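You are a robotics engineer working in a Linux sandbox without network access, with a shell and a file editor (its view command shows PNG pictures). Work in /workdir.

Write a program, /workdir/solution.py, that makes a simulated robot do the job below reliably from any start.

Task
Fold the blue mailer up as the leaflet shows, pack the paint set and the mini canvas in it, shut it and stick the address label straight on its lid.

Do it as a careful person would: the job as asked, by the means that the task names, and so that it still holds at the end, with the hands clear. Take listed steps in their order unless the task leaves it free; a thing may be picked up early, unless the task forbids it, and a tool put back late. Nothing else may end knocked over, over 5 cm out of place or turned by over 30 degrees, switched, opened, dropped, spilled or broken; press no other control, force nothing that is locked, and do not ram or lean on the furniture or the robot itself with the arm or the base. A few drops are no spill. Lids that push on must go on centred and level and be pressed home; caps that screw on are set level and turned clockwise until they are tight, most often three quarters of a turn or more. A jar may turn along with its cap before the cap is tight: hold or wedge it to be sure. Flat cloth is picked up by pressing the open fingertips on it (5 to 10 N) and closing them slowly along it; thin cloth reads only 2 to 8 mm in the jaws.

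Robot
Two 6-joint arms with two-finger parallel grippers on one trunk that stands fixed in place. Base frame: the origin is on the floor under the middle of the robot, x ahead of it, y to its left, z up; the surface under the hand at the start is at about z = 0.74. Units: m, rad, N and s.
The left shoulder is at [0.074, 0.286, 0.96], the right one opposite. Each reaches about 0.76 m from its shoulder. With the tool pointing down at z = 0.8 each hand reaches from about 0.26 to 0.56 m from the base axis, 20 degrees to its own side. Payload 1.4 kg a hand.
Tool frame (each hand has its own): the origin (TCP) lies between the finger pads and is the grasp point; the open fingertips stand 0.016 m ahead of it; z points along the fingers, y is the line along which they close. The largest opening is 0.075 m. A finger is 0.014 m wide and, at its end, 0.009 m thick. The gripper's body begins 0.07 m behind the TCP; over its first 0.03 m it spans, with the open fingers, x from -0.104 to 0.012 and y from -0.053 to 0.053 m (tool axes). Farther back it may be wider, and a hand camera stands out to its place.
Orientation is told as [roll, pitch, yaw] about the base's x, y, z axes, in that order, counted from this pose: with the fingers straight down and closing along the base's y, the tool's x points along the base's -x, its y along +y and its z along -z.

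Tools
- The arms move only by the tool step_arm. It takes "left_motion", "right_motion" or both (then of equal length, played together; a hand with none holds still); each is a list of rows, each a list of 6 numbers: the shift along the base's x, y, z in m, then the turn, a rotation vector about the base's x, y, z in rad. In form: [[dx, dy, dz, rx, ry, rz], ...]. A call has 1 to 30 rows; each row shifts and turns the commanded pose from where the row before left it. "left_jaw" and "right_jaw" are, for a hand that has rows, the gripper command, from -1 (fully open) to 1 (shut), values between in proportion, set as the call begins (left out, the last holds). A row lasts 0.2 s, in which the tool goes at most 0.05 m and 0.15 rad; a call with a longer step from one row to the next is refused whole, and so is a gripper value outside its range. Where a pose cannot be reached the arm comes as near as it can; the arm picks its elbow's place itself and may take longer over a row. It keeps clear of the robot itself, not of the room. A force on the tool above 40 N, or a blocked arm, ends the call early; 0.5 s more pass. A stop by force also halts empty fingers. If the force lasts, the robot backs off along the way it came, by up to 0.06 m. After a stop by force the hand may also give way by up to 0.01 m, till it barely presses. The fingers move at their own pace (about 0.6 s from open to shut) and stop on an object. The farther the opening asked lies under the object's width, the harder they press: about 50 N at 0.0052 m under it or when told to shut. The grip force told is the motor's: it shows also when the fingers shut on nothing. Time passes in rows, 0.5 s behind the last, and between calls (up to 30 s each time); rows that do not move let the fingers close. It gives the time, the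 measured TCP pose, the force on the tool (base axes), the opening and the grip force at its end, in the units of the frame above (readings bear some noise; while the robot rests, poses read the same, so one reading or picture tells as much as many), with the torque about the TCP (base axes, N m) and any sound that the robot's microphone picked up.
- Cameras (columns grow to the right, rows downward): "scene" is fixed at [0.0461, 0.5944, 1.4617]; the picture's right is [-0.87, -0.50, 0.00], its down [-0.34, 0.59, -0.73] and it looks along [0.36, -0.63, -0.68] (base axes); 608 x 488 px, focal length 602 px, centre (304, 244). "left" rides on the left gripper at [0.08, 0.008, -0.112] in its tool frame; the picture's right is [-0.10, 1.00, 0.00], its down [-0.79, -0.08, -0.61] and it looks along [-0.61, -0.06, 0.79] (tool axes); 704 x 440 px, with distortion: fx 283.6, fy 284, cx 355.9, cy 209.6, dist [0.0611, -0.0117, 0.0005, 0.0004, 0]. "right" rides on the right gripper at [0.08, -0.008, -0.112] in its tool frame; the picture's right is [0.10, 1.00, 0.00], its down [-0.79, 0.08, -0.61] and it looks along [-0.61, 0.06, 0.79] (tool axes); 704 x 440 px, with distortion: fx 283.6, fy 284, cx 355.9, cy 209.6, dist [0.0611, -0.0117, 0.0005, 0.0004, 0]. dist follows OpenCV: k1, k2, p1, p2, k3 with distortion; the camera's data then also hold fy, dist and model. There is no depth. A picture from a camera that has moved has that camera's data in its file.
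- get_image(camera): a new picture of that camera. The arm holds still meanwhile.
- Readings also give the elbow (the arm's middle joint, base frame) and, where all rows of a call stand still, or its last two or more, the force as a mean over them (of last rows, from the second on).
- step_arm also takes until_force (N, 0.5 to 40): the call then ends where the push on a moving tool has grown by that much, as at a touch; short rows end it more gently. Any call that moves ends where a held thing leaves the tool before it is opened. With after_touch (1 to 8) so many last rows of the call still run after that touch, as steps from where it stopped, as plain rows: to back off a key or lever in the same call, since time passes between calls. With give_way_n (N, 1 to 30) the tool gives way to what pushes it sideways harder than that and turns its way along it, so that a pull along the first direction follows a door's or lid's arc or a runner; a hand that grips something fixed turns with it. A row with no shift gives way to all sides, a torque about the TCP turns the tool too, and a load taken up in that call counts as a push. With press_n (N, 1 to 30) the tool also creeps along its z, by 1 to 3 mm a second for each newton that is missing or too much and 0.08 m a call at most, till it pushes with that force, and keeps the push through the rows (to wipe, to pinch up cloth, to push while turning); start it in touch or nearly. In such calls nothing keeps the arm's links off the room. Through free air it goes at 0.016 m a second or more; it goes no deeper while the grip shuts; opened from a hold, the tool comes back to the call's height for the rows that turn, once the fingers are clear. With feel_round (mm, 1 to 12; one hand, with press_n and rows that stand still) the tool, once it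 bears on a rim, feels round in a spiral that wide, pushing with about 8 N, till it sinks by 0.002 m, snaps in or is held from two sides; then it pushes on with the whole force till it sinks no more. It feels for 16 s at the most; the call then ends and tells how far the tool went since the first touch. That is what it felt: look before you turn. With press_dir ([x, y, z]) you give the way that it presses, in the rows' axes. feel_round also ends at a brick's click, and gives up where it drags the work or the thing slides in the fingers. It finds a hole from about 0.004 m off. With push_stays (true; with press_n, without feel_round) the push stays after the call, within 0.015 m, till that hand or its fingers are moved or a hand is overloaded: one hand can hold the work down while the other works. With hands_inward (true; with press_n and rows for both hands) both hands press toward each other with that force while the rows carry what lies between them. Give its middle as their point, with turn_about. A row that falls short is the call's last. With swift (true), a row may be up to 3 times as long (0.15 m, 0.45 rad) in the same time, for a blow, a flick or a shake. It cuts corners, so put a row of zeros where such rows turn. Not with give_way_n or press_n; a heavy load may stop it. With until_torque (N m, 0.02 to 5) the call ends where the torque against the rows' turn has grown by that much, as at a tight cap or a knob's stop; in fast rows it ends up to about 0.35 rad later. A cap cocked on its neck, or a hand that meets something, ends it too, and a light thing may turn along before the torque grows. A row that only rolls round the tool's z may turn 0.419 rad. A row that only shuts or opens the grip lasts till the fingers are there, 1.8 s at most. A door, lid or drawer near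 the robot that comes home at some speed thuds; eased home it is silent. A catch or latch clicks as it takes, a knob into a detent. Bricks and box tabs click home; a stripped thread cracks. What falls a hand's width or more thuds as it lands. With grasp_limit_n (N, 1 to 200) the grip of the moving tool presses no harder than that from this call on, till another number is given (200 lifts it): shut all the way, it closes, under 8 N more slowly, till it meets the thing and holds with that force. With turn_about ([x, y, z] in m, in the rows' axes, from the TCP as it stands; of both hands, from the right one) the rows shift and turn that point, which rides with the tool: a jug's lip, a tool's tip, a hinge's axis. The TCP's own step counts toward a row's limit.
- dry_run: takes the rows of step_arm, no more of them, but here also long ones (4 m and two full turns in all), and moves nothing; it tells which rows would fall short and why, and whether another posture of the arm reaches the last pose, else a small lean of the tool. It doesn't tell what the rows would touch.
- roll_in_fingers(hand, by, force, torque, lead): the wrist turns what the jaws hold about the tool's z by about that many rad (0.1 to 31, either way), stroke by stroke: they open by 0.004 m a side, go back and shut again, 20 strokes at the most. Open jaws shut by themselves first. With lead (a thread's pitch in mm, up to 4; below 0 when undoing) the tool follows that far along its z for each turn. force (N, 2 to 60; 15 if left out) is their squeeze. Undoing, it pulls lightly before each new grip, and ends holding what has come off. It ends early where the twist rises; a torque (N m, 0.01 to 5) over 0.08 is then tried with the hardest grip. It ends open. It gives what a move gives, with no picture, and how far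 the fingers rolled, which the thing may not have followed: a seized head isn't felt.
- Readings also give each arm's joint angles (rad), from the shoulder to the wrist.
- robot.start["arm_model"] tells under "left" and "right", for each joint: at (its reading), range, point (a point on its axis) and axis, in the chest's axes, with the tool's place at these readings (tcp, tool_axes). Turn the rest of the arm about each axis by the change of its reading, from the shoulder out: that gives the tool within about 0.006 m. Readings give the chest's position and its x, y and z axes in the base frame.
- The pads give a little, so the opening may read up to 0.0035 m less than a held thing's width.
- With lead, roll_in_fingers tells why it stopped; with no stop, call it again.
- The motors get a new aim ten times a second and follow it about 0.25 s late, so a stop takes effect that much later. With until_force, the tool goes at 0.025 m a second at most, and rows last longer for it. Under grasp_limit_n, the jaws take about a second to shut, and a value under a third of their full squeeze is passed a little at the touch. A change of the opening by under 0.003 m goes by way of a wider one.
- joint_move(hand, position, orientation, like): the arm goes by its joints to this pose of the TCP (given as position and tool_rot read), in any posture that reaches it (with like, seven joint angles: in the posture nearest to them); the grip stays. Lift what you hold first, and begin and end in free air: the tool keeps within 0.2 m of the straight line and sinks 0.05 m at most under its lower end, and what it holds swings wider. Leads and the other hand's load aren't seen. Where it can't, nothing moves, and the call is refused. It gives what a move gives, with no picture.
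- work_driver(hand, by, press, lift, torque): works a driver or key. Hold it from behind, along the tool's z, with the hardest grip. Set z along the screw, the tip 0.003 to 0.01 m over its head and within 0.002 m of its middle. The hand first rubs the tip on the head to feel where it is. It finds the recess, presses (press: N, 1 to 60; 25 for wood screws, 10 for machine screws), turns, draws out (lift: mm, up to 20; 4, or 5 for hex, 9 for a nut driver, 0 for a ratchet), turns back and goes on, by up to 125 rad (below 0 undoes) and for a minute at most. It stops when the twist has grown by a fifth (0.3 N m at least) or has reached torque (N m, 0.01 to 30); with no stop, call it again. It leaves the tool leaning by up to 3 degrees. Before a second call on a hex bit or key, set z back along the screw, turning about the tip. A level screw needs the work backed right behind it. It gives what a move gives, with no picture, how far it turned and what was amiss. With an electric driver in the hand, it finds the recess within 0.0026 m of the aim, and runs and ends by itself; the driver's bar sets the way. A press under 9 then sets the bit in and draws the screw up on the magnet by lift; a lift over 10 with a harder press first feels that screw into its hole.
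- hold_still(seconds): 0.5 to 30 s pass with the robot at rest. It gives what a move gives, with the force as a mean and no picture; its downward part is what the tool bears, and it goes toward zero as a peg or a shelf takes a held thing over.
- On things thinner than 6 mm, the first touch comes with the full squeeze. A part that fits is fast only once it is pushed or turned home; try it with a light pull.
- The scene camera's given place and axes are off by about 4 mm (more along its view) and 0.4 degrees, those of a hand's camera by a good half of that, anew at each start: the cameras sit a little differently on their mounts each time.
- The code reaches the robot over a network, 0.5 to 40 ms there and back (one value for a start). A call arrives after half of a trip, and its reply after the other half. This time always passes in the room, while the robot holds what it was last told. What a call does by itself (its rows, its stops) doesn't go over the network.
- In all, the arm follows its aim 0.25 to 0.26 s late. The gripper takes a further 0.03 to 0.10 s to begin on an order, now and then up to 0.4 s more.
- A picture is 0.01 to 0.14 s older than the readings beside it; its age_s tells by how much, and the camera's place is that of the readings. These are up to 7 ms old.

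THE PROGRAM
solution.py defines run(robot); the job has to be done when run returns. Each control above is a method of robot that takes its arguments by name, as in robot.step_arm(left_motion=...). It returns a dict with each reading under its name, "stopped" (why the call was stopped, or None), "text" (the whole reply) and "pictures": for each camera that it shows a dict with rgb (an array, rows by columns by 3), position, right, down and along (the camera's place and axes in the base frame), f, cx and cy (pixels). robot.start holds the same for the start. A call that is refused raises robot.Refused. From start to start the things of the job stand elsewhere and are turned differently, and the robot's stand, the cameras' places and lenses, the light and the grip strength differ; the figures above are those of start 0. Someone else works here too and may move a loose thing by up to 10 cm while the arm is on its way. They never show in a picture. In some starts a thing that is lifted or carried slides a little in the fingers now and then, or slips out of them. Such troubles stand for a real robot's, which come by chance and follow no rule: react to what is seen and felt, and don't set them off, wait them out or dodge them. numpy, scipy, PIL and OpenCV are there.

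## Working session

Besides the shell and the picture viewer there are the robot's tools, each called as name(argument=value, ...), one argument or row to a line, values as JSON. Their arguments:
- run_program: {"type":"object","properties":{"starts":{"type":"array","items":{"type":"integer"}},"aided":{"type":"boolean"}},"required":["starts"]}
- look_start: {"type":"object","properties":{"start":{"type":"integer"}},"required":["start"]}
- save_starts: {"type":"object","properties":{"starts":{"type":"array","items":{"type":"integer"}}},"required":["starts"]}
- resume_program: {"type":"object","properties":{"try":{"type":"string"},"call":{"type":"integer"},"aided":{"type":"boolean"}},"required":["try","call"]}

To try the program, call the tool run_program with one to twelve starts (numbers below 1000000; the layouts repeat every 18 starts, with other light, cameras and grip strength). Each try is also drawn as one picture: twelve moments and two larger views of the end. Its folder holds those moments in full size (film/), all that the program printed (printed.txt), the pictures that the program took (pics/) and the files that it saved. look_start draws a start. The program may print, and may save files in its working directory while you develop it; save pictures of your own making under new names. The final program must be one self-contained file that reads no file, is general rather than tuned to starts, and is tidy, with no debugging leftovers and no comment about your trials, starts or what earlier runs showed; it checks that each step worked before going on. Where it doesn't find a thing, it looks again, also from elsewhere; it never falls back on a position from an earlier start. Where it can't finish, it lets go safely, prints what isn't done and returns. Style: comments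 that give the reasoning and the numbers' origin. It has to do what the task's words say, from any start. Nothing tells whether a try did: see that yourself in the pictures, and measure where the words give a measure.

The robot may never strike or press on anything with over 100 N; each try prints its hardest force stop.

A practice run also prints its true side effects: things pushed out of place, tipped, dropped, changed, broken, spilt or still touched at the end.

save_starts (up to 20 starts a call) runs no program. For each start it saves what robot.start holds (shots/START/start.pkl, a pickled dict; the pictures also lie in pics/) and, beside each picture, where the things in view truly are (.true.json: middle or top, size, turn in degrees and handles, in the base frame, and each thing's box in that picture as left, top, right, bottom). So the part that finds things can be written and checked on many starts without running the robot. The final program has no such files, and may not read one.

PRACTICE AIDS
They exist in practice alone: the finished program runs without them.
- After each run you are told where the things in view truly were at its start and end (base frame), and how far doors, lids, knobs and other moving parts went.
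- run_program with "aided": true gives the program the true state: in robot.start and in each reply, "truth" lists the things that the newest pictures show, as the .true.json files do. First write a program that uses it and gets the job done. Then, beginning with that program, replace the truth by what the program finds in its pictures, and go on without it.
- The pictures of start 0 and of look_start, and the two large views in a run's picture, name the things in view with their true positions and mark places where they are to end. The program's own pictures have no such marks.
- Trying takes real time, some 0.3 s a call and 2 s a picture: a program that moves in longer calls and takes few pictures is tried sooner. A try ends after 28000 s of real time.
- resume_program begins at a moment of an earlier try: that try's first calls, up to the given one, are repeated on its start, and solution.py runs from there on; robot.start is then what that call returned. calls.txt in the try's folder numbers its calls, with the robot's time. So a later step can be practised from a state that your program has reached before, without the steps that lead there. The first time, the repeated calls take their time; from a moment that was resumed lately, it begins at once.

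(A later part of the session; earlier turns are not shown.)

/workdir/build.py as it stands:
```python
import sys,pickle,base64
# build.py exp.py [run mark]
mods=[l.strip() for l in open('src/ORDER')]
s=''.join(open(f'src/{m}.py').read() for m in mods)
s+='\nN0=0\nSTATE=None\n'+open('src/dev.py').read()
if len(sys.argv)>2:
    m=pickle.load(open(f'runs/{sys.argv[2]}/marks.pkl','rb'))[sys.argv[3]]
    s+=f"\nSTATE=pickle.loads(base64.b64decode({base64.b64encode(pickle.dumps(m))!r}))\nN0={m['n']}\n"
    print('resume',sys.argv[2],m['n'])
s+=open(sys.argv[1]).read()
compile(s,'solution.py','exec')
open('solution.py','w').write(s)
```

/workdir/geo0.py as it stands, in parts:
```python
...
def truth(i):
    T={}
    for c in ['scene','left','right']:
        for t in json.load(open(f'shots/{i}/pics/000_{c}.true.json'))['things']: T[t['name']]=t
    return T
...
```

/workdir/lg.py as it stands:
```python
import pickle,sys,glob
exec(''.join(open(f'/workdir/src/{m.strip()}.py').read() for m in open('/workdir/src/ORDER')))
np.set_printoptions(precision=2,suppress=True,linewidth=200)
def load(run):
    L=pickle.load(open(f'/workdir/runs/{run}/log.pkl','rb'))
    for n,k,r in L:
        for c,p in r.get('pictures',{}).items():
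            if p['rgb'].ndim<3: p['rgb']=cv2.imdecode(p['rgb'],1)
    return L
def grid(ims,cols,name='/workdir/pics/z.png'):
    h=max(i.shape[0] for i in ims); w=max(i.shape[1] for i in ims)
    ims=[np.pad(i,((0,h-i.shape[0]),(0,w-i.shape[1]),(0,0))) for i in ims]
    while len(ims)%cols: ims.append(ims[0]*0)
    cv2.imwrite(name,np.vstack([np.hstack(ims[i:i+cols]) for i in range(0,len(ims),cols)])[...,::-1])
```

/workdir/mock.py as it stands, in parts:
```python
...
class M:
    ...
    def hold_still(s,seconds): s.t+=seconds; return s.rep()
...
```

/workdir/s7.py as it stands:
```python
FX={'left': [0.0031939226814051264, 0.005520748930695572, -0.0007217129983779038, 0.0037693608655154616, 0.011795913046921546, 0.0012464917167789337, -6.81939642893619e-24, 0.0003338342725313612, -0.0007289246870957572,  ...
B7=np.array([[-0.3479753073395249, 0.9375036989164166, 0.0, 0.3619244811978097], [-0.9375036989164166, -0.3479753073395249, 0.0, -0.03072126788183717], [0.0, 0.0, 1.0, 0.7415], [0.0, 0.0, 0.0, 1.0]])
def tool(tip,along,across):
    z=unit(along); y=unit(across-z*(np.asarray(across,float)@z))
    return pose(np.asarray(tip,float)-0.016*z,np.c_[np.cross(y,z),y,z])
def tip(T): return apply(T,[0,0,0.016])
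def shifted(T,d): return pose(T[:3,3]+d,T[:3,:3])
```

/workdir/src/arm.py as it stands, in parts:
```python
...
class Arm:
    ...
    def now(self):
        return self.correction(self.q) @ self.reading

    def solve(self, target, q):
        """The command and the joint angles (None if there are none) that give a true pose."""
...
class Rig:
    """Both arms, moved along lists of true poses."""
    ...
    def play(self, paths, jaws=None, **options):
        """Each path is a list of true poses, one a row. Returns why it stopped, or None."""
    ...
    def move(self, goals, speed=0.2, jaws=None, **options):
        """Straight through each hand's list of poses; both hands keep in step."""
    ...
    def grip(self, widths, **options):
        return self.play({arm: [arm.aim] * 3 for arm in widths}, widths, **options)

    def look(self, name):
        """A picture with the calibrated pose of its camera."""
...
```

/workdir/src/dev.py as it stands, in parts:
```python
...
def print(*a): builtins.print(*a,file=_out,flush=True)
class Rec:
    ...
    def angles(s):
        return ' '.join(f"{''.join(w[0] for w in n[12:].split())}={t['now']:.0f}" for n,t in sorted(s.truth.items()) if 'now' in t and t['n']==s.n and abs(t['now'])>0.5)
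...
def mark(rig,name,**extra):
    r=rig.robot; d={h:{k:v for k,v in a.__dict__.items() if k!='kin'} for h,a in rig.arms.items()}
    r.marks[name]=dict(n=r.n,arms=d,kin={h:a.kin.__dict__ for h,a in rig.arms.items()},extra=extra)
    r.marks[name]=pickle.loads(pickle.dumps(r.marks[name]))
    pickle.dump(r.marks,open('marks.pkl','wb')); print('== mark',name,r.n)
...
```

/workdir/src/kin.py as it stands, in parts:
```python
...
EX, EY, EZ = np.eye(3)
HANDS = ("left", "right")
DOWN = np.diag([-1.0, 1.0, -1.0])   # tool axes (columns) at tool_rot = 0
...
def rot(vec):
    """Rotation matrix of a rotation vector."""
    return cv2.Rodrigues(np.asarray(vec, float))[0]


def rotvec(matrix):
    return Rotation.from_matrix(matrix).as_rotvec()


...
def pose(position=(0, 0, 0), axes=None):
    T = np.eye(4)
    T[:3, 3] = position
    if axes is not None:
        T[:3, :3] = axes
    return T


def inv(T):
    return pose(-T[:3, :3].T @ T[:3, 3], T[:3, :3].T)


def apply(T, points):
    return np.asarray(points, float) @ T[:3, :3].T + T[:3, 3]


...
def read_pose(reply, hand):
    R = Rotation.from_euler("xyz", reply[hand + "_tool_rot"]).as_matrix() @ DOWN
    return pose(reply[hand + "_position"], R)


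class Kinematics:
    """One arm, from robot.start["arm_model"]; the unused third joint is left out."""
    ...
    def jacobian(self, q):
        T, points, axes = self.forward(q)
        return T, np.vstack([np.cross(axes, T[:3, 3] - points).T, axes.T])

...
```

run_program(
  starts=[7],
  aided=true,
)

```text
start 7: the program ran to its end; ended at 48 s after 36 calls; force stops 0; side effects: none; picture: runs/010_start7/film.png
truly, at the start (base frame, m): blue mailer middle [0.362, -0.031, 0.741], turned -110.0 degrees; paint set middle [0.493, -0.265, 0.75], turned 102.0 degrees; blue mailer inside top [0.366, -0.032, 0.743], turned -110.0 degrees; mini canvas middle [0.409, -0.436, 0.748], turned 106.0 degrees; address label middle [0.53, 0.19, 0.815], turned -84.0 degrees; easel cheek middle [0.381, -0.558, 0.827], turned -90.0 degrees; easel cheek middle [0.381, -0.6, 0.827], turned -90.0 degrees; cross bar middle [0.38, -0.642, 0.764], turned 0.0 degrees; easel parts holder middle [0.38, -0.6, 0.749], turned -90.0 degrees; easel foot middle [0.375, -0.785, 0.752], turned -90.0 degrees; blue mailer left inner wall middle [0.425, 0.141, 0.741], turned to 0.0 degrees (shut 90.0, open 0.0); blue mailer left front ear middle [0.327, 0.096, 0.741], turned to -0.0 degrees (shut 90.0, open 0.0); blue mailer left wall top middle [0.414, 0.111, 0.741], turned to 0.0 degrees (shut 90.0, open 0.0); label feeder middle [0.577, 0.194, 0.777], turned -84.0 degrees; blue mailer left outer wall middle [0.403, 0.08, 0.741], turned to -0.0 degrees (shut 90.0, open 0.0); blue mailer right inner wall middle [0.298, -0.202, 0.741], turned to -0.0 degrees (shut 90.0, open 0.0)
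truly, at the end (base frame, m): blue mailer middle [0.361, -0.026, 0.742], turned -110.0 degrees; paint set middle [0.493, -0.265, 0.749], turned 102.0 degrees; mini canvas middle [0.409, -0.436, 0.748], turned 106.0 degrees; address label middle [0.53, 0.19, 0.815], turned -84.0 degrees; blue mailer left front ear middle [0.325, 0.1, 0.742], turned to 0.1 degrees (shut 90.0, open 0.0); blue mailer front wall middle [0.287, 0.001, 0.742], turned to 0.2 degrees (shut 90.0, open 0.0); blue mailer left outer wall middle [0.401, 0.084, 0.742], turned to 0.0 degrees (shut 90.0, open 0.0); blue mailer left wall top middle [0.412, 0.115, 0.742], turned to -0.0 degrees (shut 90.0, open 0.0); blue mailer left inner wall middle [0.423, 0.145, 0.742], turned to -0.0 degrees (shut 90.0, open 0.0); blue mailer left back ear middle [0.469, 0.047, 0.742], turned to 0.0 degrees (shut 90.0, open 0.0); blue mailer back wall middle [0.434, -0.053, 0.742], turned to -0.0 degrees (shut 90.0, open 0.0); blue mailer right front ear middle [0.252, -0.1, 0.742], turned to 0.0 degrees (shut 90.0, open 0.0); easel cheek middle [0.381, -0.558, 0.827], turned -90.0 degrees; easel cheek middle [0.381, -0.6, 0.827], turned -90.0 degrees; blue mailer right outer wall middle [0.32, -0.137, 0.742], turned to 0.2 degrees (shut 90.0, open 0.0); cross bar middle [0.38, -0.642, 0.764], turned 0.0 degrees
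truly, parts that move: blue mailer left inner wall turns from 90 (shut) to 0 (open) degrees: 0 at the start, 0 to 0 on the way, -0 at the end; blue mailer left front ear turns from 90 (shut) to 0 (open) degrees: -0 at the start, -0 to 0.1 on the way, 0.1 at the end; blue mailer left wall top turns from 90 (shut) to 0 (open) degrees: 0 at the start, 0 to 0 on the way, -0 at the end; blue mailer left outer wall turns from 90 (shut) to 0 (open) degrees: -0 at the start, -0 to 0.1 on the way, 0 at the end; blue mailer right inner wall turns from 90 (shut) to 0 (open) degrees: -0 at the start, -0 to -0 on the way, -0 at the end; blue mailer front wall turns from 90 (shut) to 0 (open) degrees: 0 at the start, 0 to 5.8 on the way, 0.2 at the end; blue mailer left back ear turns from 90 (shut) to 0 (open) degrees: 0 at the start, 0 to 0 on the way, 0 at the end; blue mailer back wall turns from 90 (shut) to 0 (open) degrees: -0 at the start, -0 to -0 on the way, -0 at the end
```

```bash
cd /workdir; cat $(ls -d runs/* | tail -1)/out.txt
```

```text
down [-59.34 -73.21  -1.83] [ 0.52 -2.26 10.2 ] 75.1 0.1  [0.362, -0.031, 0.741] -110.0 0
squeeze [-60.28 -74.63  -1.82] [ 1.02 -2.83  9.35] 64.6 4.7  [0.362, -0.031, 0.741] -110.0 0
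press [-60.89 -75.18  -3.83] [ 2.57 -4.91 28.8 ] 64.6 3.8  [0.362, -0.031, 0.741] -110.0 0
1 [-60.91 -74.98  -2.15] [ 4.24 -7.39 22.  ] 64.4 3.0 fw=3 [0.362, -0.031, 0.741] -110.0 0
4 [-60.62 -74.77  -0.27] [ 3.46 -5.86 20.7 ] 64.2 2.9 fw=6 [0.362, -0.031, 0.741] -110.0 0
7 [-60.78 -69.03   0.5 ] [ 0.83 -1.08 15.  ] 44.5 0.1  [0.361, -0.03, 0.741] -110.0 0
open [-61.58 -81.96   3.74] [ 3.97 -4.84 20.77] 74.6 0.1  [0.361, -0.03, 0.741] -110.0 0
off [-59.19 -73.47  69.39] [ 1.92  4.02 -2.1 ] 75.0 0.0  [0.362, -0.03, 0.742] -110.0 0
wait [-59.19 -73.47  69.39] [ 1.92  4.02 -2.1 ] 75.0 0.0  [0.362, -0.03, 0.742] -110.0 0
down [-59.6  -74.61  -1.83] [-0.05 -0.44 11.9 ] 74.9 0.1  [0.362, -0.03, 0.742] -110.0 0
squeeze [-61.33 -75.77  -2.11] [ 1.36 -2.14 10.5 ] 62.5 6.4 fw=1 [0.362, -0.029, 0.741] -110.0 0
press [-61.87 -76.36  -3.7 ] [ 1.2  -3.82 29.1 ] 62.5 6.9  [0.362, -0.029, 0.741] -110.0 0
22 [-61.59 -70.03   8.96] [ 0.98 -1.77 10.8 ] 42.7 0.1  [0.359, -0.028, 0.741] -110.0 0
open [-63.22 -81.4   18.25] [ 0.81 -2.61  5.01] 74.8 0.1  [0.36, -0.026, 0.741] -110.0 0
off [-58.36 -71.2   81.99] [ 0.37  1.31 -1.8 ] 75.0 0.1  [0.361, -0.026, 0.742] -110.0 0
wait [-58.36 -71.2   81.99] [ 0.37  1.31 -1.8 ] 75.0 0.1  [0.361, -0.026, 0.742] -110.0 0
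```

```bash
cd /workdir; python3 - <<'E'
from lg import *
for run in ['005_start7','008_start7','010_start7','003_start0']:
  L=load(run); st=L[0][2]
  for h in HANDS:
    K=Kinematics(st,h); C=read_pose(st,h); D=[];Tq=[]
    for n,k,r in L[1:]:
        if n!='step_arm': continue
        for row in k.get(h+'_motion',[]): C=pose(C[:3,3]+row[:3],rot(row[3:])@C[:3,:3])
        M=read_pose(r,h)
        if r['stopped'] or 'out of reach' in r['text']: break
        q=np.array(r[h+'_joint angles'])[K.JOINTS]; T,J=K.jacobian(q)
        e=np.r_[M[:3,3]-C[:3,3],rotvec(M[:3,:3]@C[:3,:3].T)]
        D.append(np.linalg.solve(J,e)); Tq.append(J.T@np.r_[r.get(h+'_mean force',r[h+'_ft_force']),r[h+'_wrist_torque']])
    D=np.array(D);Tq=np.array(Tq)
    if Tq.std(0)[1]<0.5: continue
    o=[]
    for j in range(6):
        a=np.polyfit(D[:,j],Tq[:,j],1); o.append('%.0f%+.2f(%.2f/%.2f)'%(a[0],a[1],(np.polyval(a,D[:,j])-Tq[:,j]).std(),Tq[:,j].std()))
    print(run,h,len(D),*o)
E
```

```text
005_start7 right 43 53+0.01(0.36/0.39) 218-0.76(0.94/1.75) 122+0.12(0.79/0.95) 14+0.21(0.45/0.48) -2-0.04(0.16/0.16) 14+0.03(0.06/0.08)
008_start7 left 29 6-0.02(0.17/0.17) 19+0.25(0.51/0.51) 109+0.66(1.31/1.38) 28+0.29(0.85/0.95) -3-0.01(0.10/0.10) 11+0.07(0.14/0.16)
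008_start7 right 29 -6-0.54(0.40/0.40) 442+1.67(0.31/0.69) 110-0.58(0.49/0.49) 21-0.09(0.21/0.23) 10-0.10(0.12/0.12) 6+0.09(0.05/0.06)
010_start7 left 16 257+0.16(0.48/0.87) 302-0.30(1.61/3.23) 130-1.01(1.23/1.42) 19-0.02(0.57/0.73) 11+0.02(0.18/0.20) 15-0.03(0.10/0.14)
```

```bash
cd /workdir; cat s7.py - > exp6.py <<'E'
def main(robot):
    rig=Rig(robot); L,R=rig.left,rig.right
    for h,a in rig.arms.items(): a.fix=np.array(FX[h]); a.aim=a.now()
    B=B7.copy(); B[2,3]=0.74
    def bt(p,z,y): return B@tool(np.array(p)/1000,z,np.array(y,float))
    def st(a): return apply(inv(B),tip(a.now()))*1000, a.force@B[:3,:3]
    def show(t):
        rig.look('scene'); m=robot.truth['blue mailer']; print(t,*st(R),st(L)[1],robot.angles(),m['centre'],m['yaw'],m['tilt'])
    hz=[0.3,0,-1]; y=(-1,0,0)
    def lift(u,z,lean=3):
        l=np.radians(lean); zz=np.array([-np.sin(l),0,-np.cos(l)]); yy=np.array([-np.cos(l),0,np.sin(l)])
        return bt(np.array([u,25,z])+37.5*yy,zz,yy)
    rig.move({L:bt((0,10,60),hz,y),R:lift(222,50)},jaws={L:0,R:0.075})
    rig.move({L:bt((0,10,-7),hz,y),R:lift(222,-4.5)},speed=0.05); show('down')
    mark(rig,'a')
    for u in (212,208,204):
        rig.move({R:[lift(u,-4.5)]*3},speed=0.02); show(u)
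    for a in (3,6,10,15,20,25,30,35,40,45):
        r=124-8; t=np.radians(a)
        rig.move({R:[lift(88+r*np.cos(t),-2.5+r*np.sin(t))]*3},speed=0.03); show(a)
        if a>5 and not robot.angles(): break
    rig.look('right')
    rig.move({R:lift(230,80)},speed=0.05); show('off')
    for k in (2,5,20):
        robot.hold_still(seconds=k); show(('wait',k))
E
python3 build.py exp6.py; python3 mock.py 7
```

```text
off [192.55  25.    81.96] [0. 0. 0.] [0. 0. 0.]  [0, 0, 0] 0 0
('wait', 2) [192.55  25.    81.96] [0. 0. 0.] [0. 0. 0.]  [0, 0, 0] 0 0
('wait', 5) [192.55  25.    81.96] [0. 0. 0.] [0. 0. 0.]  [0, 0, 0] 0 0
('wait', 20) [192.55  25.    81.96] [0. 0. 0.] [0. 0. 0.]  [0, 0, 0] 0 0
```

run_program(
  starts=[7],
  aided=true,
)

```text
start 7: the program ran to its end; ended at 54 s after 38 calls; force stops 0; side effects: post mailer is still touched; picture: runs/011_start7/film.png
truly, at the start (base frame, m): blue mailer middle [0.362, -0.031, 0.741], turned -110.0 degrees; paint set middle [0.493, -0.265, 0.75], turned 102.0 degrees; blue mailer inside top [0.366, -0.032, 0.743], turned -110.0 degrees; mini canvas middle [0.409, -0.436, 0.748], turned 106.0 degrees; address label middle [0.53, 0.19, 0.815], turned -84.0 degrees; easel cheek middle [0.381, -0.558, 0.827], turned -90.0 degrees; easel cheek middle [0.381, -0.6, 0.827], turned -90.0 degrees; cross bar middle [0.38, -0.642, 0.764], turned 0.0 degrees; easel parts holder middle [0.38, -0.6, 0.749], turned -90.0 degrees; easel foot middle [0.375, -0.785, 0.752], turned -90.0 degrees; blue mailer left inner wall middle [0.425, 0.141, 0.741], turned to 0.0 degrees (shut 90.0, open 0.0); blue mailer left front ear middle [0.327, 0.096, 0.741], turned to -0.0 degrees (shut 90.0, open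 0.0); blue mailer left wall top middle [0.414, 0.111, 0.741], turned to 0.0 degrees (shut 90.0, open 0.0); label feeder middle [0.577, 0.194, 0.777], turned -84.0 degrees; blue mailer left outer wall middle [0.403, 0.08, 0.741], turned to -0.0 degrees (shut 90.0, open 0.0); blue mailer right inner wall middle [0.298, -0.202, 0.741], turned to -0.0 degrees (shut 90.0, open 0.0)
truly, at the end (base frame, m): blue mailer middle [0.362, -0.031, 0.741], turned -110.0 degrees; paint set middle [0.493, -0.265, 0.751], turned 102.0 degrees; blue mailer inside top [0.366, -0.032, 0.743], turned -110.0 degrees; mini canvas middle [0.409, -0.436, 0.748], turned 106.0 degrees; address label middle [0.53, 0.19, 0.815], turned -84.0 degrees; blue mailer back wall middle [0.436, -0.058, 0.741], turned to 0.0 degrees (shut 90.0, open 0.0); blue mailer front wall middle [0.288, -0.004, 0.741], turned to 0.0 degrees (shut 90.0, open 0.0); blue mailer right inner wall middle [0.298, -0.202, 0.743], turned to 0.0 degrees (shut 90.0, open 0.0); blue mailer right wall top middle [0.309, -0.172, 0.742], turned to 0.2 degrees (shut 90.0, open 0.0); blue mailer left outer wall middle [0.403, 0.08, 0.741], turned to 0.0 degrees (shut 90.0, open 0.0); blue mailer left back ear middle [0.471, 0.042, 0.742], turned to 0.0 degrees (shut 90.0, open 0.0); blue mailer right outer wall middle [0.321, -0.142, 0.742], turned to 0.6 degrees (shut 90.0, open 0.0); blue mailer right back ear middle [0.397, -0.157, 0.742], turned to 0.0 degrees (shut 90.0, open 0.0); blue mailer left front ear middle [0.326, 0.095, 0.742], turned to 0.0 degrees (shut 90.0, open 0.0); blue mailer right front ear middle [0.253, -0.104, 0.742], turned to 0.0 degrees (shut 90.0, open 0.0); blue mailer left wall top middle [0.414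, 0.11, 0.742], turned to -0.0 degrees (shut 90.0, open 0.0)
truly, parts that move: blue mailer left inner wall turns from 90 (shut) to 0 (open) degrees: 0 at the start, 0 to 0 on the way, 0 at the end; blue mailer left front ear turns from 90 (shut) to 0 (open) degrees: -0 at the start, -0 to -0 on the way, 0 at the end; blue mailer left wall top turns from 90 (shut) to 0 (open) degrees: 0 at the start, 0 to 0 on the way, -0 at the end; blue mailer left outer wall turns from 90 (shut) to 0 (open) degrees: -0 at the start, -0 to -0 on the way, 0 at the end; blue mailer right inner wall turns from 90 (shut) to 0 (open) degrees: -0 at the start, -0 to -0 on the way, 0 at the end; blue mailer right wall top turns from 90 (shut) to 0 (open) degrees: -0 at the start, -0 to 0.2 on the way, 0.2 at the end; blue mailer right outer wall turns from 90 (shut) to 0 (open) degrees: -0 at the start, -0 to 0.6 on the way, 0.6 at the end; blue mailer back wall turns from 90 (shut) to 0 (open) degrees: -0 at the start, -0 to -0 on the way, 0 at the end
```

```bash
cd /workdir; cat $(ls -d runs/* | tail -1)/out.txt
```

```text
down [184.76  25.25  -0.64] [ 1.24 -1.03  5.7 ] [-0.39  2.2   9.4 ]  [0.362, -0.031, 0.741] -110.0 0
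== mark a 3
212 [179.34  24.    -0.71] [ 4.36 -2.01  4.66] [-1.29  1.11 10.25]  [0.362, -0.031, 0.741] -110.0 0
208 [176.38  23.48  -0.91] [ 4.23 -1.69  4.56] [-1.11  0.98 10.12]  [0.362, -0.031, 0.741] -110.0 0
204 [173.6   23.09  -0.7 ] [ 6.44 -0.97  7.78] [-1.29  1.21 10.44]  [0.362, -0.031, 0.741] -110.0 0
3 [170.64  23.28   3.74] [ 0.65  0.98 -2.46] [-1.7   0.72 10.18] row=1 [0.362, -0.031, 0.741] -110.0 0
6 [167.76  25.91   9.78] [-0.01  0.72 -2.52] [-1.44  1.01 10.29] row=1 [0.362, -0.031, 0.741] -110.0 0
10 [166.97  26.08  18.15] [ 0.08  0.76 -2.89] [-1.52  0.52 10.1 ] row=1 [0.362, -0.031, 0.741] -110.0 0
15 [164.73  25.39  27.72] [ 0.1   1.05 -2.9 ] [-1.83  0.87 10.48] row=1 [0.362, -0.031, 0.741] -110.0 0
20 [161.47  26.83  37.79] [ 0.3   0.71 -2.92] [-1.7   0.79 10.38] row=1 [0.362, -0.031, 0.741] -110.0 0
25 [156.61  26.64  46.74] [ 1.19 -0.17 -1.6 ] [-1.59  0.41 10.13] row=1 [0.362, -0.031, 0.741] -110.0 0
30 [151.13  26.17  54.7 ] [ 0.56 -0.09 -2.22] [-1.98  0.73 10.58] row=1 [0.362, -0.031, 0.741] -110.0 0
35 [146.65  24.99  63.98] [ 0.37  0.75 -2.74] [-1.77  0.39 10.51] row=1 [0.362, -0.031, 0.741] -110.0 0
40 [140.36  24.63  72.44] [-0.01  0.92 -2.87] [-1.4   0.93  9.99] row=1 [0.362, -0.031, 0.741] -110.0 0
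45 [134.01  25.57  79.6 ] [ 0.3   0.41 -2.1 ] [-1.66  0.77 10.39] row=1 [0.362, -0.031, 0.741] -110.0 0
off [193.14  24.98  80.39] [-2.42  4.22 -0.4 ] [-2.24 -0.3  11.1 ] row=1 [0.362, -0.031, 0.741] -110.0 0
('wait', 2) [193.14  24.98  80.39] [-2.42  4.22 -0.4 ] [-2.24 -0.3  11.1 ] row=1 [0.362, -0.031, 0.741] -110.0 0
('wait', 5) [193.14  24.98  80.39] [-2.42  4.22 -0.4 ] [-2.24 -0.3  11.1 ] row=1 [0.362, -0.031, 0.741] -110.0 0
('wait', 20) [193.14  24.98  80.39] [-2.42  4.22 -0.4 ] [-2.24 -0.3  11.1 ] row=1 [0.362, -0.031, 0.741] -110.0 0
```

```bash
cd /workdir; cat s7.py - > exp7.py <<'E'
def main(robot):
    rig=Rig(robot); L,R=rig.left,rig.right
    for h,a in rig.arms.items(): a.fix=np.array(FX[h]); a.aim=a.now()
    def touch(P,Rm,z0=0.003):
        T=tool(P,Rm@-EZ,Rm@EY)
        rig.move({R:shifted(T,EZ*0.03)}); rig.move({R:[shifted(T,EZ*(z0+0.006))]*3},speed=0.05); D=[]; f0=R.force[2]
        for k in range(12):
            rig.move({R:[shifted(T,EZ*(z0-0.0015*k))]*3},speed=0.03)
            D.append(((tip(R.now())-P)[2]*1000,R.force[2]-f0))
            if D[-1][1]>9: break
        rig.move({R:shifted(T,EZ*0.03)})
        D=np.array(D); return D[D[:,1]>1.5].round(1).tolist()
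    P=np.array([0.36,-0.31,0.74])
    rig.move({R:pose([0.33,-0.33,0.85],DOWN)},jaws={R:0})
    for ang in (0,10,-10,20,-20,35,-35,50,-50):
        print('x',ang,touch(P,rot(EX*np.radians(ang)),0.008*abs(np.sin(np.radians(ang)))-0.001))
    for ang in (10,-10,20,-20,30,-30):
        print('y',ang,touch(P,rot(EY*np.radians(ang)),0.008*abs(np.sin(np.radians(ang)))-0.001))
    C=np.array([0.409,-0.436,0.757]); Rm=rot(EZ*np.radians(106))
    Rm=rot(EZ*np.radians(16))
    print('canvas',touch(C,Rm,0))
    Rm=rot(EZ*np.radians(106))
    T=tool(C,-EZ,Rm@EY)
    rig.move({R:shifted(T,EZ*0.03)},jaws={R:0.065})
    for d in (-12,-9,-7.5,-6.5,-5.5,-4.5,-3.5,-2.5):
        rig.move({R:[shifted(T,EZ*-0.014)]*2+[shifted(T,EZ*d/1000)]*3},speed=0.03)
        rig.play({R:[R.aim]*12},{R:0},grasp_limit_n=8)
        print('pinch',((tip(R.now())-C)*1000)[2].round(1),R.opening,rig.reply['right_gripper_force'])
        w=R.opening
        rig.grip({R:0.065},grasp_limit_n=200)
        if w<0.04: break
    rig.move({R:shifted(T,EZ*0.05)})
E
python3 build.py exp7.py; python3 mock.py 7 2
```

```text
EXC
sol.Trouble: the right hand can't reach [ 0.41 -0.44  0.8 ] [-0.28  0.47  1.97  0.68  1.56 -2.17]
```

run_program(
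  starts=[7],
)

```text
start 7: the program ran to its end; ended at 199 s after 161 calls; force stops 0; side effects: none; picture: runs/012_start7/film.png
truly, at the start (base frame, m): blue mailer middle [0.362, -0.031, 0.741], turned -110.0 degrees; paint set middle [0.493, -0.265, 0.75], turned 102.0 degrees; blue mailer inside top [0.366, -0.032, 0.743], turned -110.0 degrees; mini canvas middle [0.409, -0.436, 0.748], turned 106.0 degrees; address label middle [0.53, 0.19, 0.815], turned -84.0 degrees; easel cheek middle [0.381, -0.558, 0.827], turned -90.0 degrees; easel cheek middle [0.381, -0.6, 0.827], turned -90.0 degrees; cross bar middle [0.38, -0.642, 0.764], turned 0.0 degrees; easel parts holder middle [0.38, -0.6, 0.749], turned -90.0 degrees; easel foot middle [0.375, -0.785, 0.752], turned -90.0 degrees; blue mailer left inner wall middle [0.425, 0.141, 0.741], turned to 0.0 degrees (shut 90.0, open 0.0); blue mailer left front ear middle [0.327, 0.096, 0.741], turned to -0.0 degrees (shut 90.0, open 0.0); blue mailer left wall top middle [0.414, 0.111, 0.741], turned to 0.0 degrees (shut 90.0, open 0.0); label feeder middle [0.577, 0.194, 0.777], turned -84.0 degrees; blue mailer left outer wall middle [0.403, 0.08, 0.741], turned to -0.0 degrees (shut 90.0, open 0.0); blue mailer right inner wall middle [0.298, -0.202, 0.741], turned to -0.0 degrees (shut 90.0, open 0.0)
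truly, at the end (base frame, m): blue mailer middle [0.362, -0.031, 0.742], turned -110.0 degrees; paint set middle [0.494, -0.265, 0.751], turned 102.0 degrees; blue mailer inside top [0.366, -0.032, 0.743], turned -110.0 degrees; mini canvas middle [0.409, -0.436, 0.748], turned 106.0 degrees; address label middle [0.53, 0.19, 0.815], turned -84.0 degrees; easel cheek middle [0.381, -0.558, 0.827], turned -90.0 degrees; easel cheek middle [0.381, -0.6, 0.827], turned -90.0 degrees; easel parts holder middle [0.38, -0.6, 0.749], turned -90.0 degrees; blue mailer right inner wall middle [0.298, -0.202, 0.741], turned to 0.0 degrees (shut 90.0, open 0.0); blue mailer right lid wing middle [0.473, -0.177, 0.741], turned to -0.0 degrees (shut 90.0, open 0.0); blue mailer right back ear middle [0.397, -0.157, 0.742], turned to -0.0 degrees (shut 90.0, open 0.0); blue mailer right wall top middle [0.309, -0.172, 0.742], turned to 0.0 degrees (shut 90.0, open 0.0); blue mailer right outer wall middle [0.321, -0.141, 0.742], turned to -0.0 degrees (shut 90.0, open 0.0); easel foot middle [0.375, -0.785, 0.752], turned -90.0 degrees; blue mailer lid middle [0.508, -0.085, 0.742], turned to -0.0 degrees (shut 90.0, open 0.0); blue mailer tuck flap middle [0.576, -0.11, 0.741], turned to 0.0 degrees (shut 90.0, open 0.0)
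truly, parts that move: blue mailer left inner wall turns from 90 (shut) to 0 (open) degrees: 0 at the start, 0 to 0 on the way, 0 at the end; blue mailer left front ear turns from 90 (shut) to 0 (open) degrees: -0 at the start, -0 to -0 on the way, -0 at the end; blue mailer left wall top turns from 90 (shut) to 0 (open) degrees: 0 at the start, 0 to 0 on the way, 0 at the end; blue mailer left outer wall turns from 90 (shut) to 0 (open) degrees: -0 at the start, -0 to -0 on the way, -0 at the end; blue mailer right inner wall turns from 90 (shut) to 0 (open) degrees: -0 at the start, -0 to -0 on the way, 0 at the end; blue mailer right wall top turns from 90 (shut) to 0 (open) degrees: -0 at the start, -0 to -0 on the way, 0 at the end; blue mailer right back ear turns from 90 (shut) to 0 (open) degrees: 0 at the start, 0 to 0 on the way, -0 at the end; blue mailer right outer wall turns from 90 (shut) to 0 (open) degrees: -0 at the start, -0 to -0 on the way, -0 at the end
EXC
```

```bash
cd /workdir; cat $(ls -d runs/* | tail -1)/out.txt
```

```text
x 0 [[-3.4, 3.6], [-3.6, 6.2], [-4.1, 12.2]]
x 10 [[-1.9, 2.5], [-2.0, 3.7], [-2.6, 8.6], [-2.8, 9.4]]
x -10 [[-1.8, 3.0], [-2.1, 5.7], [-2.3, 8.8], [-3.1, 14.2]]
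x 20 [[-0.6, 3.3], [-1.0, 5.7], [-1.3, 8.2], [-1.7, 13.3]]
x -20 [[-0.6, 3.1], [-1.1, 8.1], [-1.2, 9.4]]
x 35 [[1.2, 3.2], [1.1, 5.0], [0.6, 7.8], [0.3, 10.0]]
x -35 [[1.7, 1.6], [1.5, 2.9], [1.0, 6.5], [0.6, 8.0], [0.3, 10.5]]
x 50 [[2.7, 3.0], [2.7, 3.7], [2.5, 4.6], [2.5, 6.2], [2.4, 6.5], [2.2, 8.0], [2.1, 10.6]]
x -50 [[3.0, 2.3], [2.8, 3.9], [2.5, 5.6], [2.5, 6.5], [2.5, 6.2], [2.3, 8.7], [1.9, 10.3]]
y 10 [[-1.8, 3.5], [-2.0, 5.0], [-2.3, 7.3], [-2.9, 11.3]]
y -10 [[-2.2, 4.5], [-2.3, 9.0], [-2.7, 13.5]]
y 20 [[-0.6, 1.7], [-0.8, 2.7], [-0.9, 4.4], [-1.3, 7.3], [-1.5, 9.4]]
y -20 [[-0.7, 1.7], [-1.2, 8.6], [-1.6, 15.8]]
y 30 [[3.6, 1.7], [2.8, 4.3], [2.6, 6.3], [2.4, 7.8], [2.2, 10.0]]
y -30 [[-0.0, 10.1]]
canvas [[-3.8, 3.0], [-4.1, 4.7], [-4.3, 6.4], [-5.0, 9.8]]
Traceback (most recent call last):
  File "solution.py", line 400, in run
    try: main(rec)
         ~~~~^^^^^
  File "solution.py", line 434, in main
    rig.move({R:shifted(T,EZ*0.03)},jaws={R:0.065})
    ~~~~~~~~^^^^^^^^^^^^^^^^^^^^^^^^^^^^^^^^^^^^^^^
  File "solution.py", line 278, in move
    return self.play(paths, jaws, **options)
           ~~~~~~~~~^^^^^^^^^^^^^^^^^^^^^^^^
  File "solution.py", line 246, in play
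    raise Trouble(f"the {arm.hand} hand can't reach {np.round(target[:3, 3], 3)} {found}")
<run_path>.Trouble: the right hand can't reach [ 0.41 -0.44  0.8 ] [-0.28  0.47  1.97  0.68  1.56 -2.17]
```

```bash
cd /workdir; ls; ls runs; wc -l src/*.py *.py; cat src/kin.py src/see.py
```

```text
build.py
cal0.py
cal1.py
cal2.py
cal3.py
cal_003_start0.pkl
cal_003_start7.pkl
exp1.py
exp2.py
exp3.py
exp4.py
exp5.py
exp6.py
exp7.py
fix_003_start0.pkl
fix_003_start7.pkl
geo0.py
lg.py
mock.py
pics
reach.py
runs
s7.py
shots
solution.py
src
start0
util.py
002_start0
003_start0
003_start7
004_start7
005_start7
006_start7
007_start7
008_start7
009_start7
010_start7
011_start7
012_start7
  147 src/arm.py
   57 src/blank.py
   41 src/dev.py
  105 src/kin.py
   49 src/see.py
   12 build.py
   81 cal0.py
   28 cal1.py
   21 cal2.py
   29 cal3.py
   35 exp1.py
   29 exp2.py
   38 exp3.py
   22 exp4.py
   34 exp5.py
   33 exp6.py
   40 exp7.py
   30 geo0.py
   14 lg.py
   32 mock.py
   21 reach.py
    8 s7.py
  442 solution.py
   16 util.py
 1364 total
import math
import time

import cv2
import numpy as np
from scipy import optimize
from scipy.spatial.transform import Rotation

EX, EY, EZ = np.eye(3)
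HANDS = ("left", "right")
DOWN = np.diag([-1.0, 1.0, -1.0])   # tool axes (columns) at tool_rot = 0


def unit(v):
    v = np.asarray(v, float)
    return v / np.linalg.norm(v)


def rot(vec):
    """Rotation matrix of a rotation vector."""
    return cv2.Rodrigues(np.asarray(vec, float))[0]


def rotvec(matrix):
    return Rotation.from_matrix(matrix).as_rotvec()


def wrap(angle):
    return (angle + np.pi) % (2 * np.pi) - np.pi


def pose(position=(0, 0, 0), axes=None):
    T = np.eye(4)
    T[:3, 3] = position
    if axes is not None:
        T[:3, :3] = axes
    return T


def inv(T):
    return pose(-T[:3, :3].T @ T[:3, 3], T[:3, :3].T)


def apply(T, points):
    return np.asarray(points, float) @ T[:3, :3].T + T[:3, 3]


def turn_about(point, axis, angle):
    R = rot(np.asarray(axis, float) * angle)
    return pose(point - R @ point, R)


def between(A, B, s):
    """The pose a share s of the way from A to B."""
    turn = rotvec(B[:3, :3] @ A[:3, :3].T)
    return pose(A[:3, 3] + s * (B[:3, 3] - A[:3, 3]), rot(s * turn) @ A[:3, :3])


def read_pose(reply, hand):
    R = Rotation.from_euler("xyz", reply[hand + "_tool_rot"]).as_matrix() @ DOWN
    return pose(reply[hand + "_position"], R)


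class Kinematics:
    """One arm, from robot.start["arm_model"]; the unused third joint is left out."""
    JOINTS = [0, 1, 3, 4, 5, 6]

    def __init__(self, start, hand):
        m = start["arm_model"][hand]
        chest = np.asarray(start["chest position"], float)
        self.at = np.array(m["at"])[self.JOINTS]
        self.range = np.array(m["range"])[self.JOINTS]
        self.points = np.array(m["point"])[self.JOINTS] + chest
        self.axes = np.array([unit(m["axis"][j]) for j in self.JOINTS])
        R = np.array(m["tool_axes"], float).T
        self.tool = pose(m["tcp"] + chest, Rotation.from_matrix(R).as_matrix())

    def forward(self, q):
        """Tool pose, and a point on and the direction of each joint's axis."""
        T, points, axes = np.eye(4), [], []
        for p, a, d in zip(self.points, self.axes, q - self.at):
            points.append(apply(T, p))
            axes.append(T[:3, :3] @ a)
            T = T @ turn_about(p, a, d)
        return T @ self.tool, np.array(points), np.array(axes)

    def jacobian(self, q):
        T, points, axes = self.forward(q)
        return T, np.vstack([np.cross(axes, T[:3, 3] - points).T, axes.T])

    def inverse(self, target, q):
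        """Joint angles for a tool pose, by Newton steps from q; the range isn't enforced."""
        q = np.array(q, float)
        for _ in range(40):
            T, J = self.jacobian(q)
            e = np.r_[target[:3, 3] - T[:3, 3], rotvec(target[:3, :3] @ T[:3, :3].T)]
            if np.abs(e).max() < 1e-5:
                return q
            step = np.linalg.solve(J.T @ J + 1e-6 * np.eye(6), J.T @ e)
            q += step * min(1.0, 0.5 / np.abs(step).max())
        return None

    def margin(self, q):
        """Distance of the nearest joint from its end (rad); below 0 is out of range."""
        return -1.0 if q is None else np.minimum(q - self.range[:, 0], self.range[:, 1] - q).min()


class Camera:
    """A picture with its lens, and the pose (columns: right, down, along) it was taken from."""

    def __init__(self, picture):
        self.rgb = np.asarray(picture["rgb"])
        self.f = np.array([picture["f"], picture.get("fy", picture["f"])])
        # The given centre counts from the picture's corner, numpy from the first pixel's middle.
        self.centre = np.array([picture["cx"], picture["cy"]]) - 0.5
        self.dist = np.array(picture.get("dist", np.zeros(5)), float)
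        axes = np.array([picture["right"], picture["down"], picture["along"]], float).T
        self.T = pose(picture["position"], Rotation.from_matrix(axes).as_matrix())
        f = self.rgb.astype(np.float32)
        self.blue = (f[..., 2] - f[..., 0]) / (f[..., 2] + f[..., 0] + 20)
        self.chroma = f[..., 2] - f[..., 0]

    def project(self, points, T=None):
        T = self.T if T is None else T
        p = (np.asarray(points, float) - T[:3, 3]) @ T[:3, :3]
        z = np.maximum(p[..., 2], 1e-3)
        x, y = p[..., 0] / z, p[..., 1] / z
        k1, k2, p1, p2, k3 = self.dist
        r2 = np.minimum(x * x + y * y, 3.0)   # the polynomial holds inside the picture only
        g = 1 + r2 * (k1 + r2 * (k2 + r2 * k3))
        out = np.stack([x * g + 2 * p1 * x * y + p2 * (r2 + 2 * x * x),
                        y * g + p1 * (r2 + 2 * y * y) + 2 * p2 * x * y], -1)
        return out * self.f + self.centre

    def rays(self, pixels):
        K = np.array([[self.f[0], 0, self.centre[0]], [0, self.f[1], self.centre[1]], [0, 0, 1]])
        p = cv2.undistortPoints(np.asarray(pixels, float).reshape(-1, 1, 2), K, self.dist).reshape(-1, 2)
        return np.c_[p, np.ones(len(p))] @ self.T[:3, :3].T

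    def on_plane(self, pixels, z):
        d = self.rays(pixels)
        return self.T[:3, 3] + d * ((z - self.T[2, 3]) / d[:, 2])[:, None]

    def inside(self, pixels, border=2):
        h, w = self.rgb.shape[:2]
        return ((pixels[..., 0] > border) & (pixels[..., 0] < w - 1 - border)
                & (pixels[..., 1] > border) & (pixels[..., 1] < h - 1 - border))


def sample(image, pixels):
    p = np.asarray(pixels, np.float32)
    flat = p.reshape(-1, p.shape[-2], 2) if p.ndim > 2 else p[None]
    out = cv2.remap(image, flat[..., 0], flat[..., 1], cv2.INTER_LINEAR, borderMode=cv2.BORDER_REPLICATE)
    return out.reshape(p.shape[:-1] + image.shape[2:])
```

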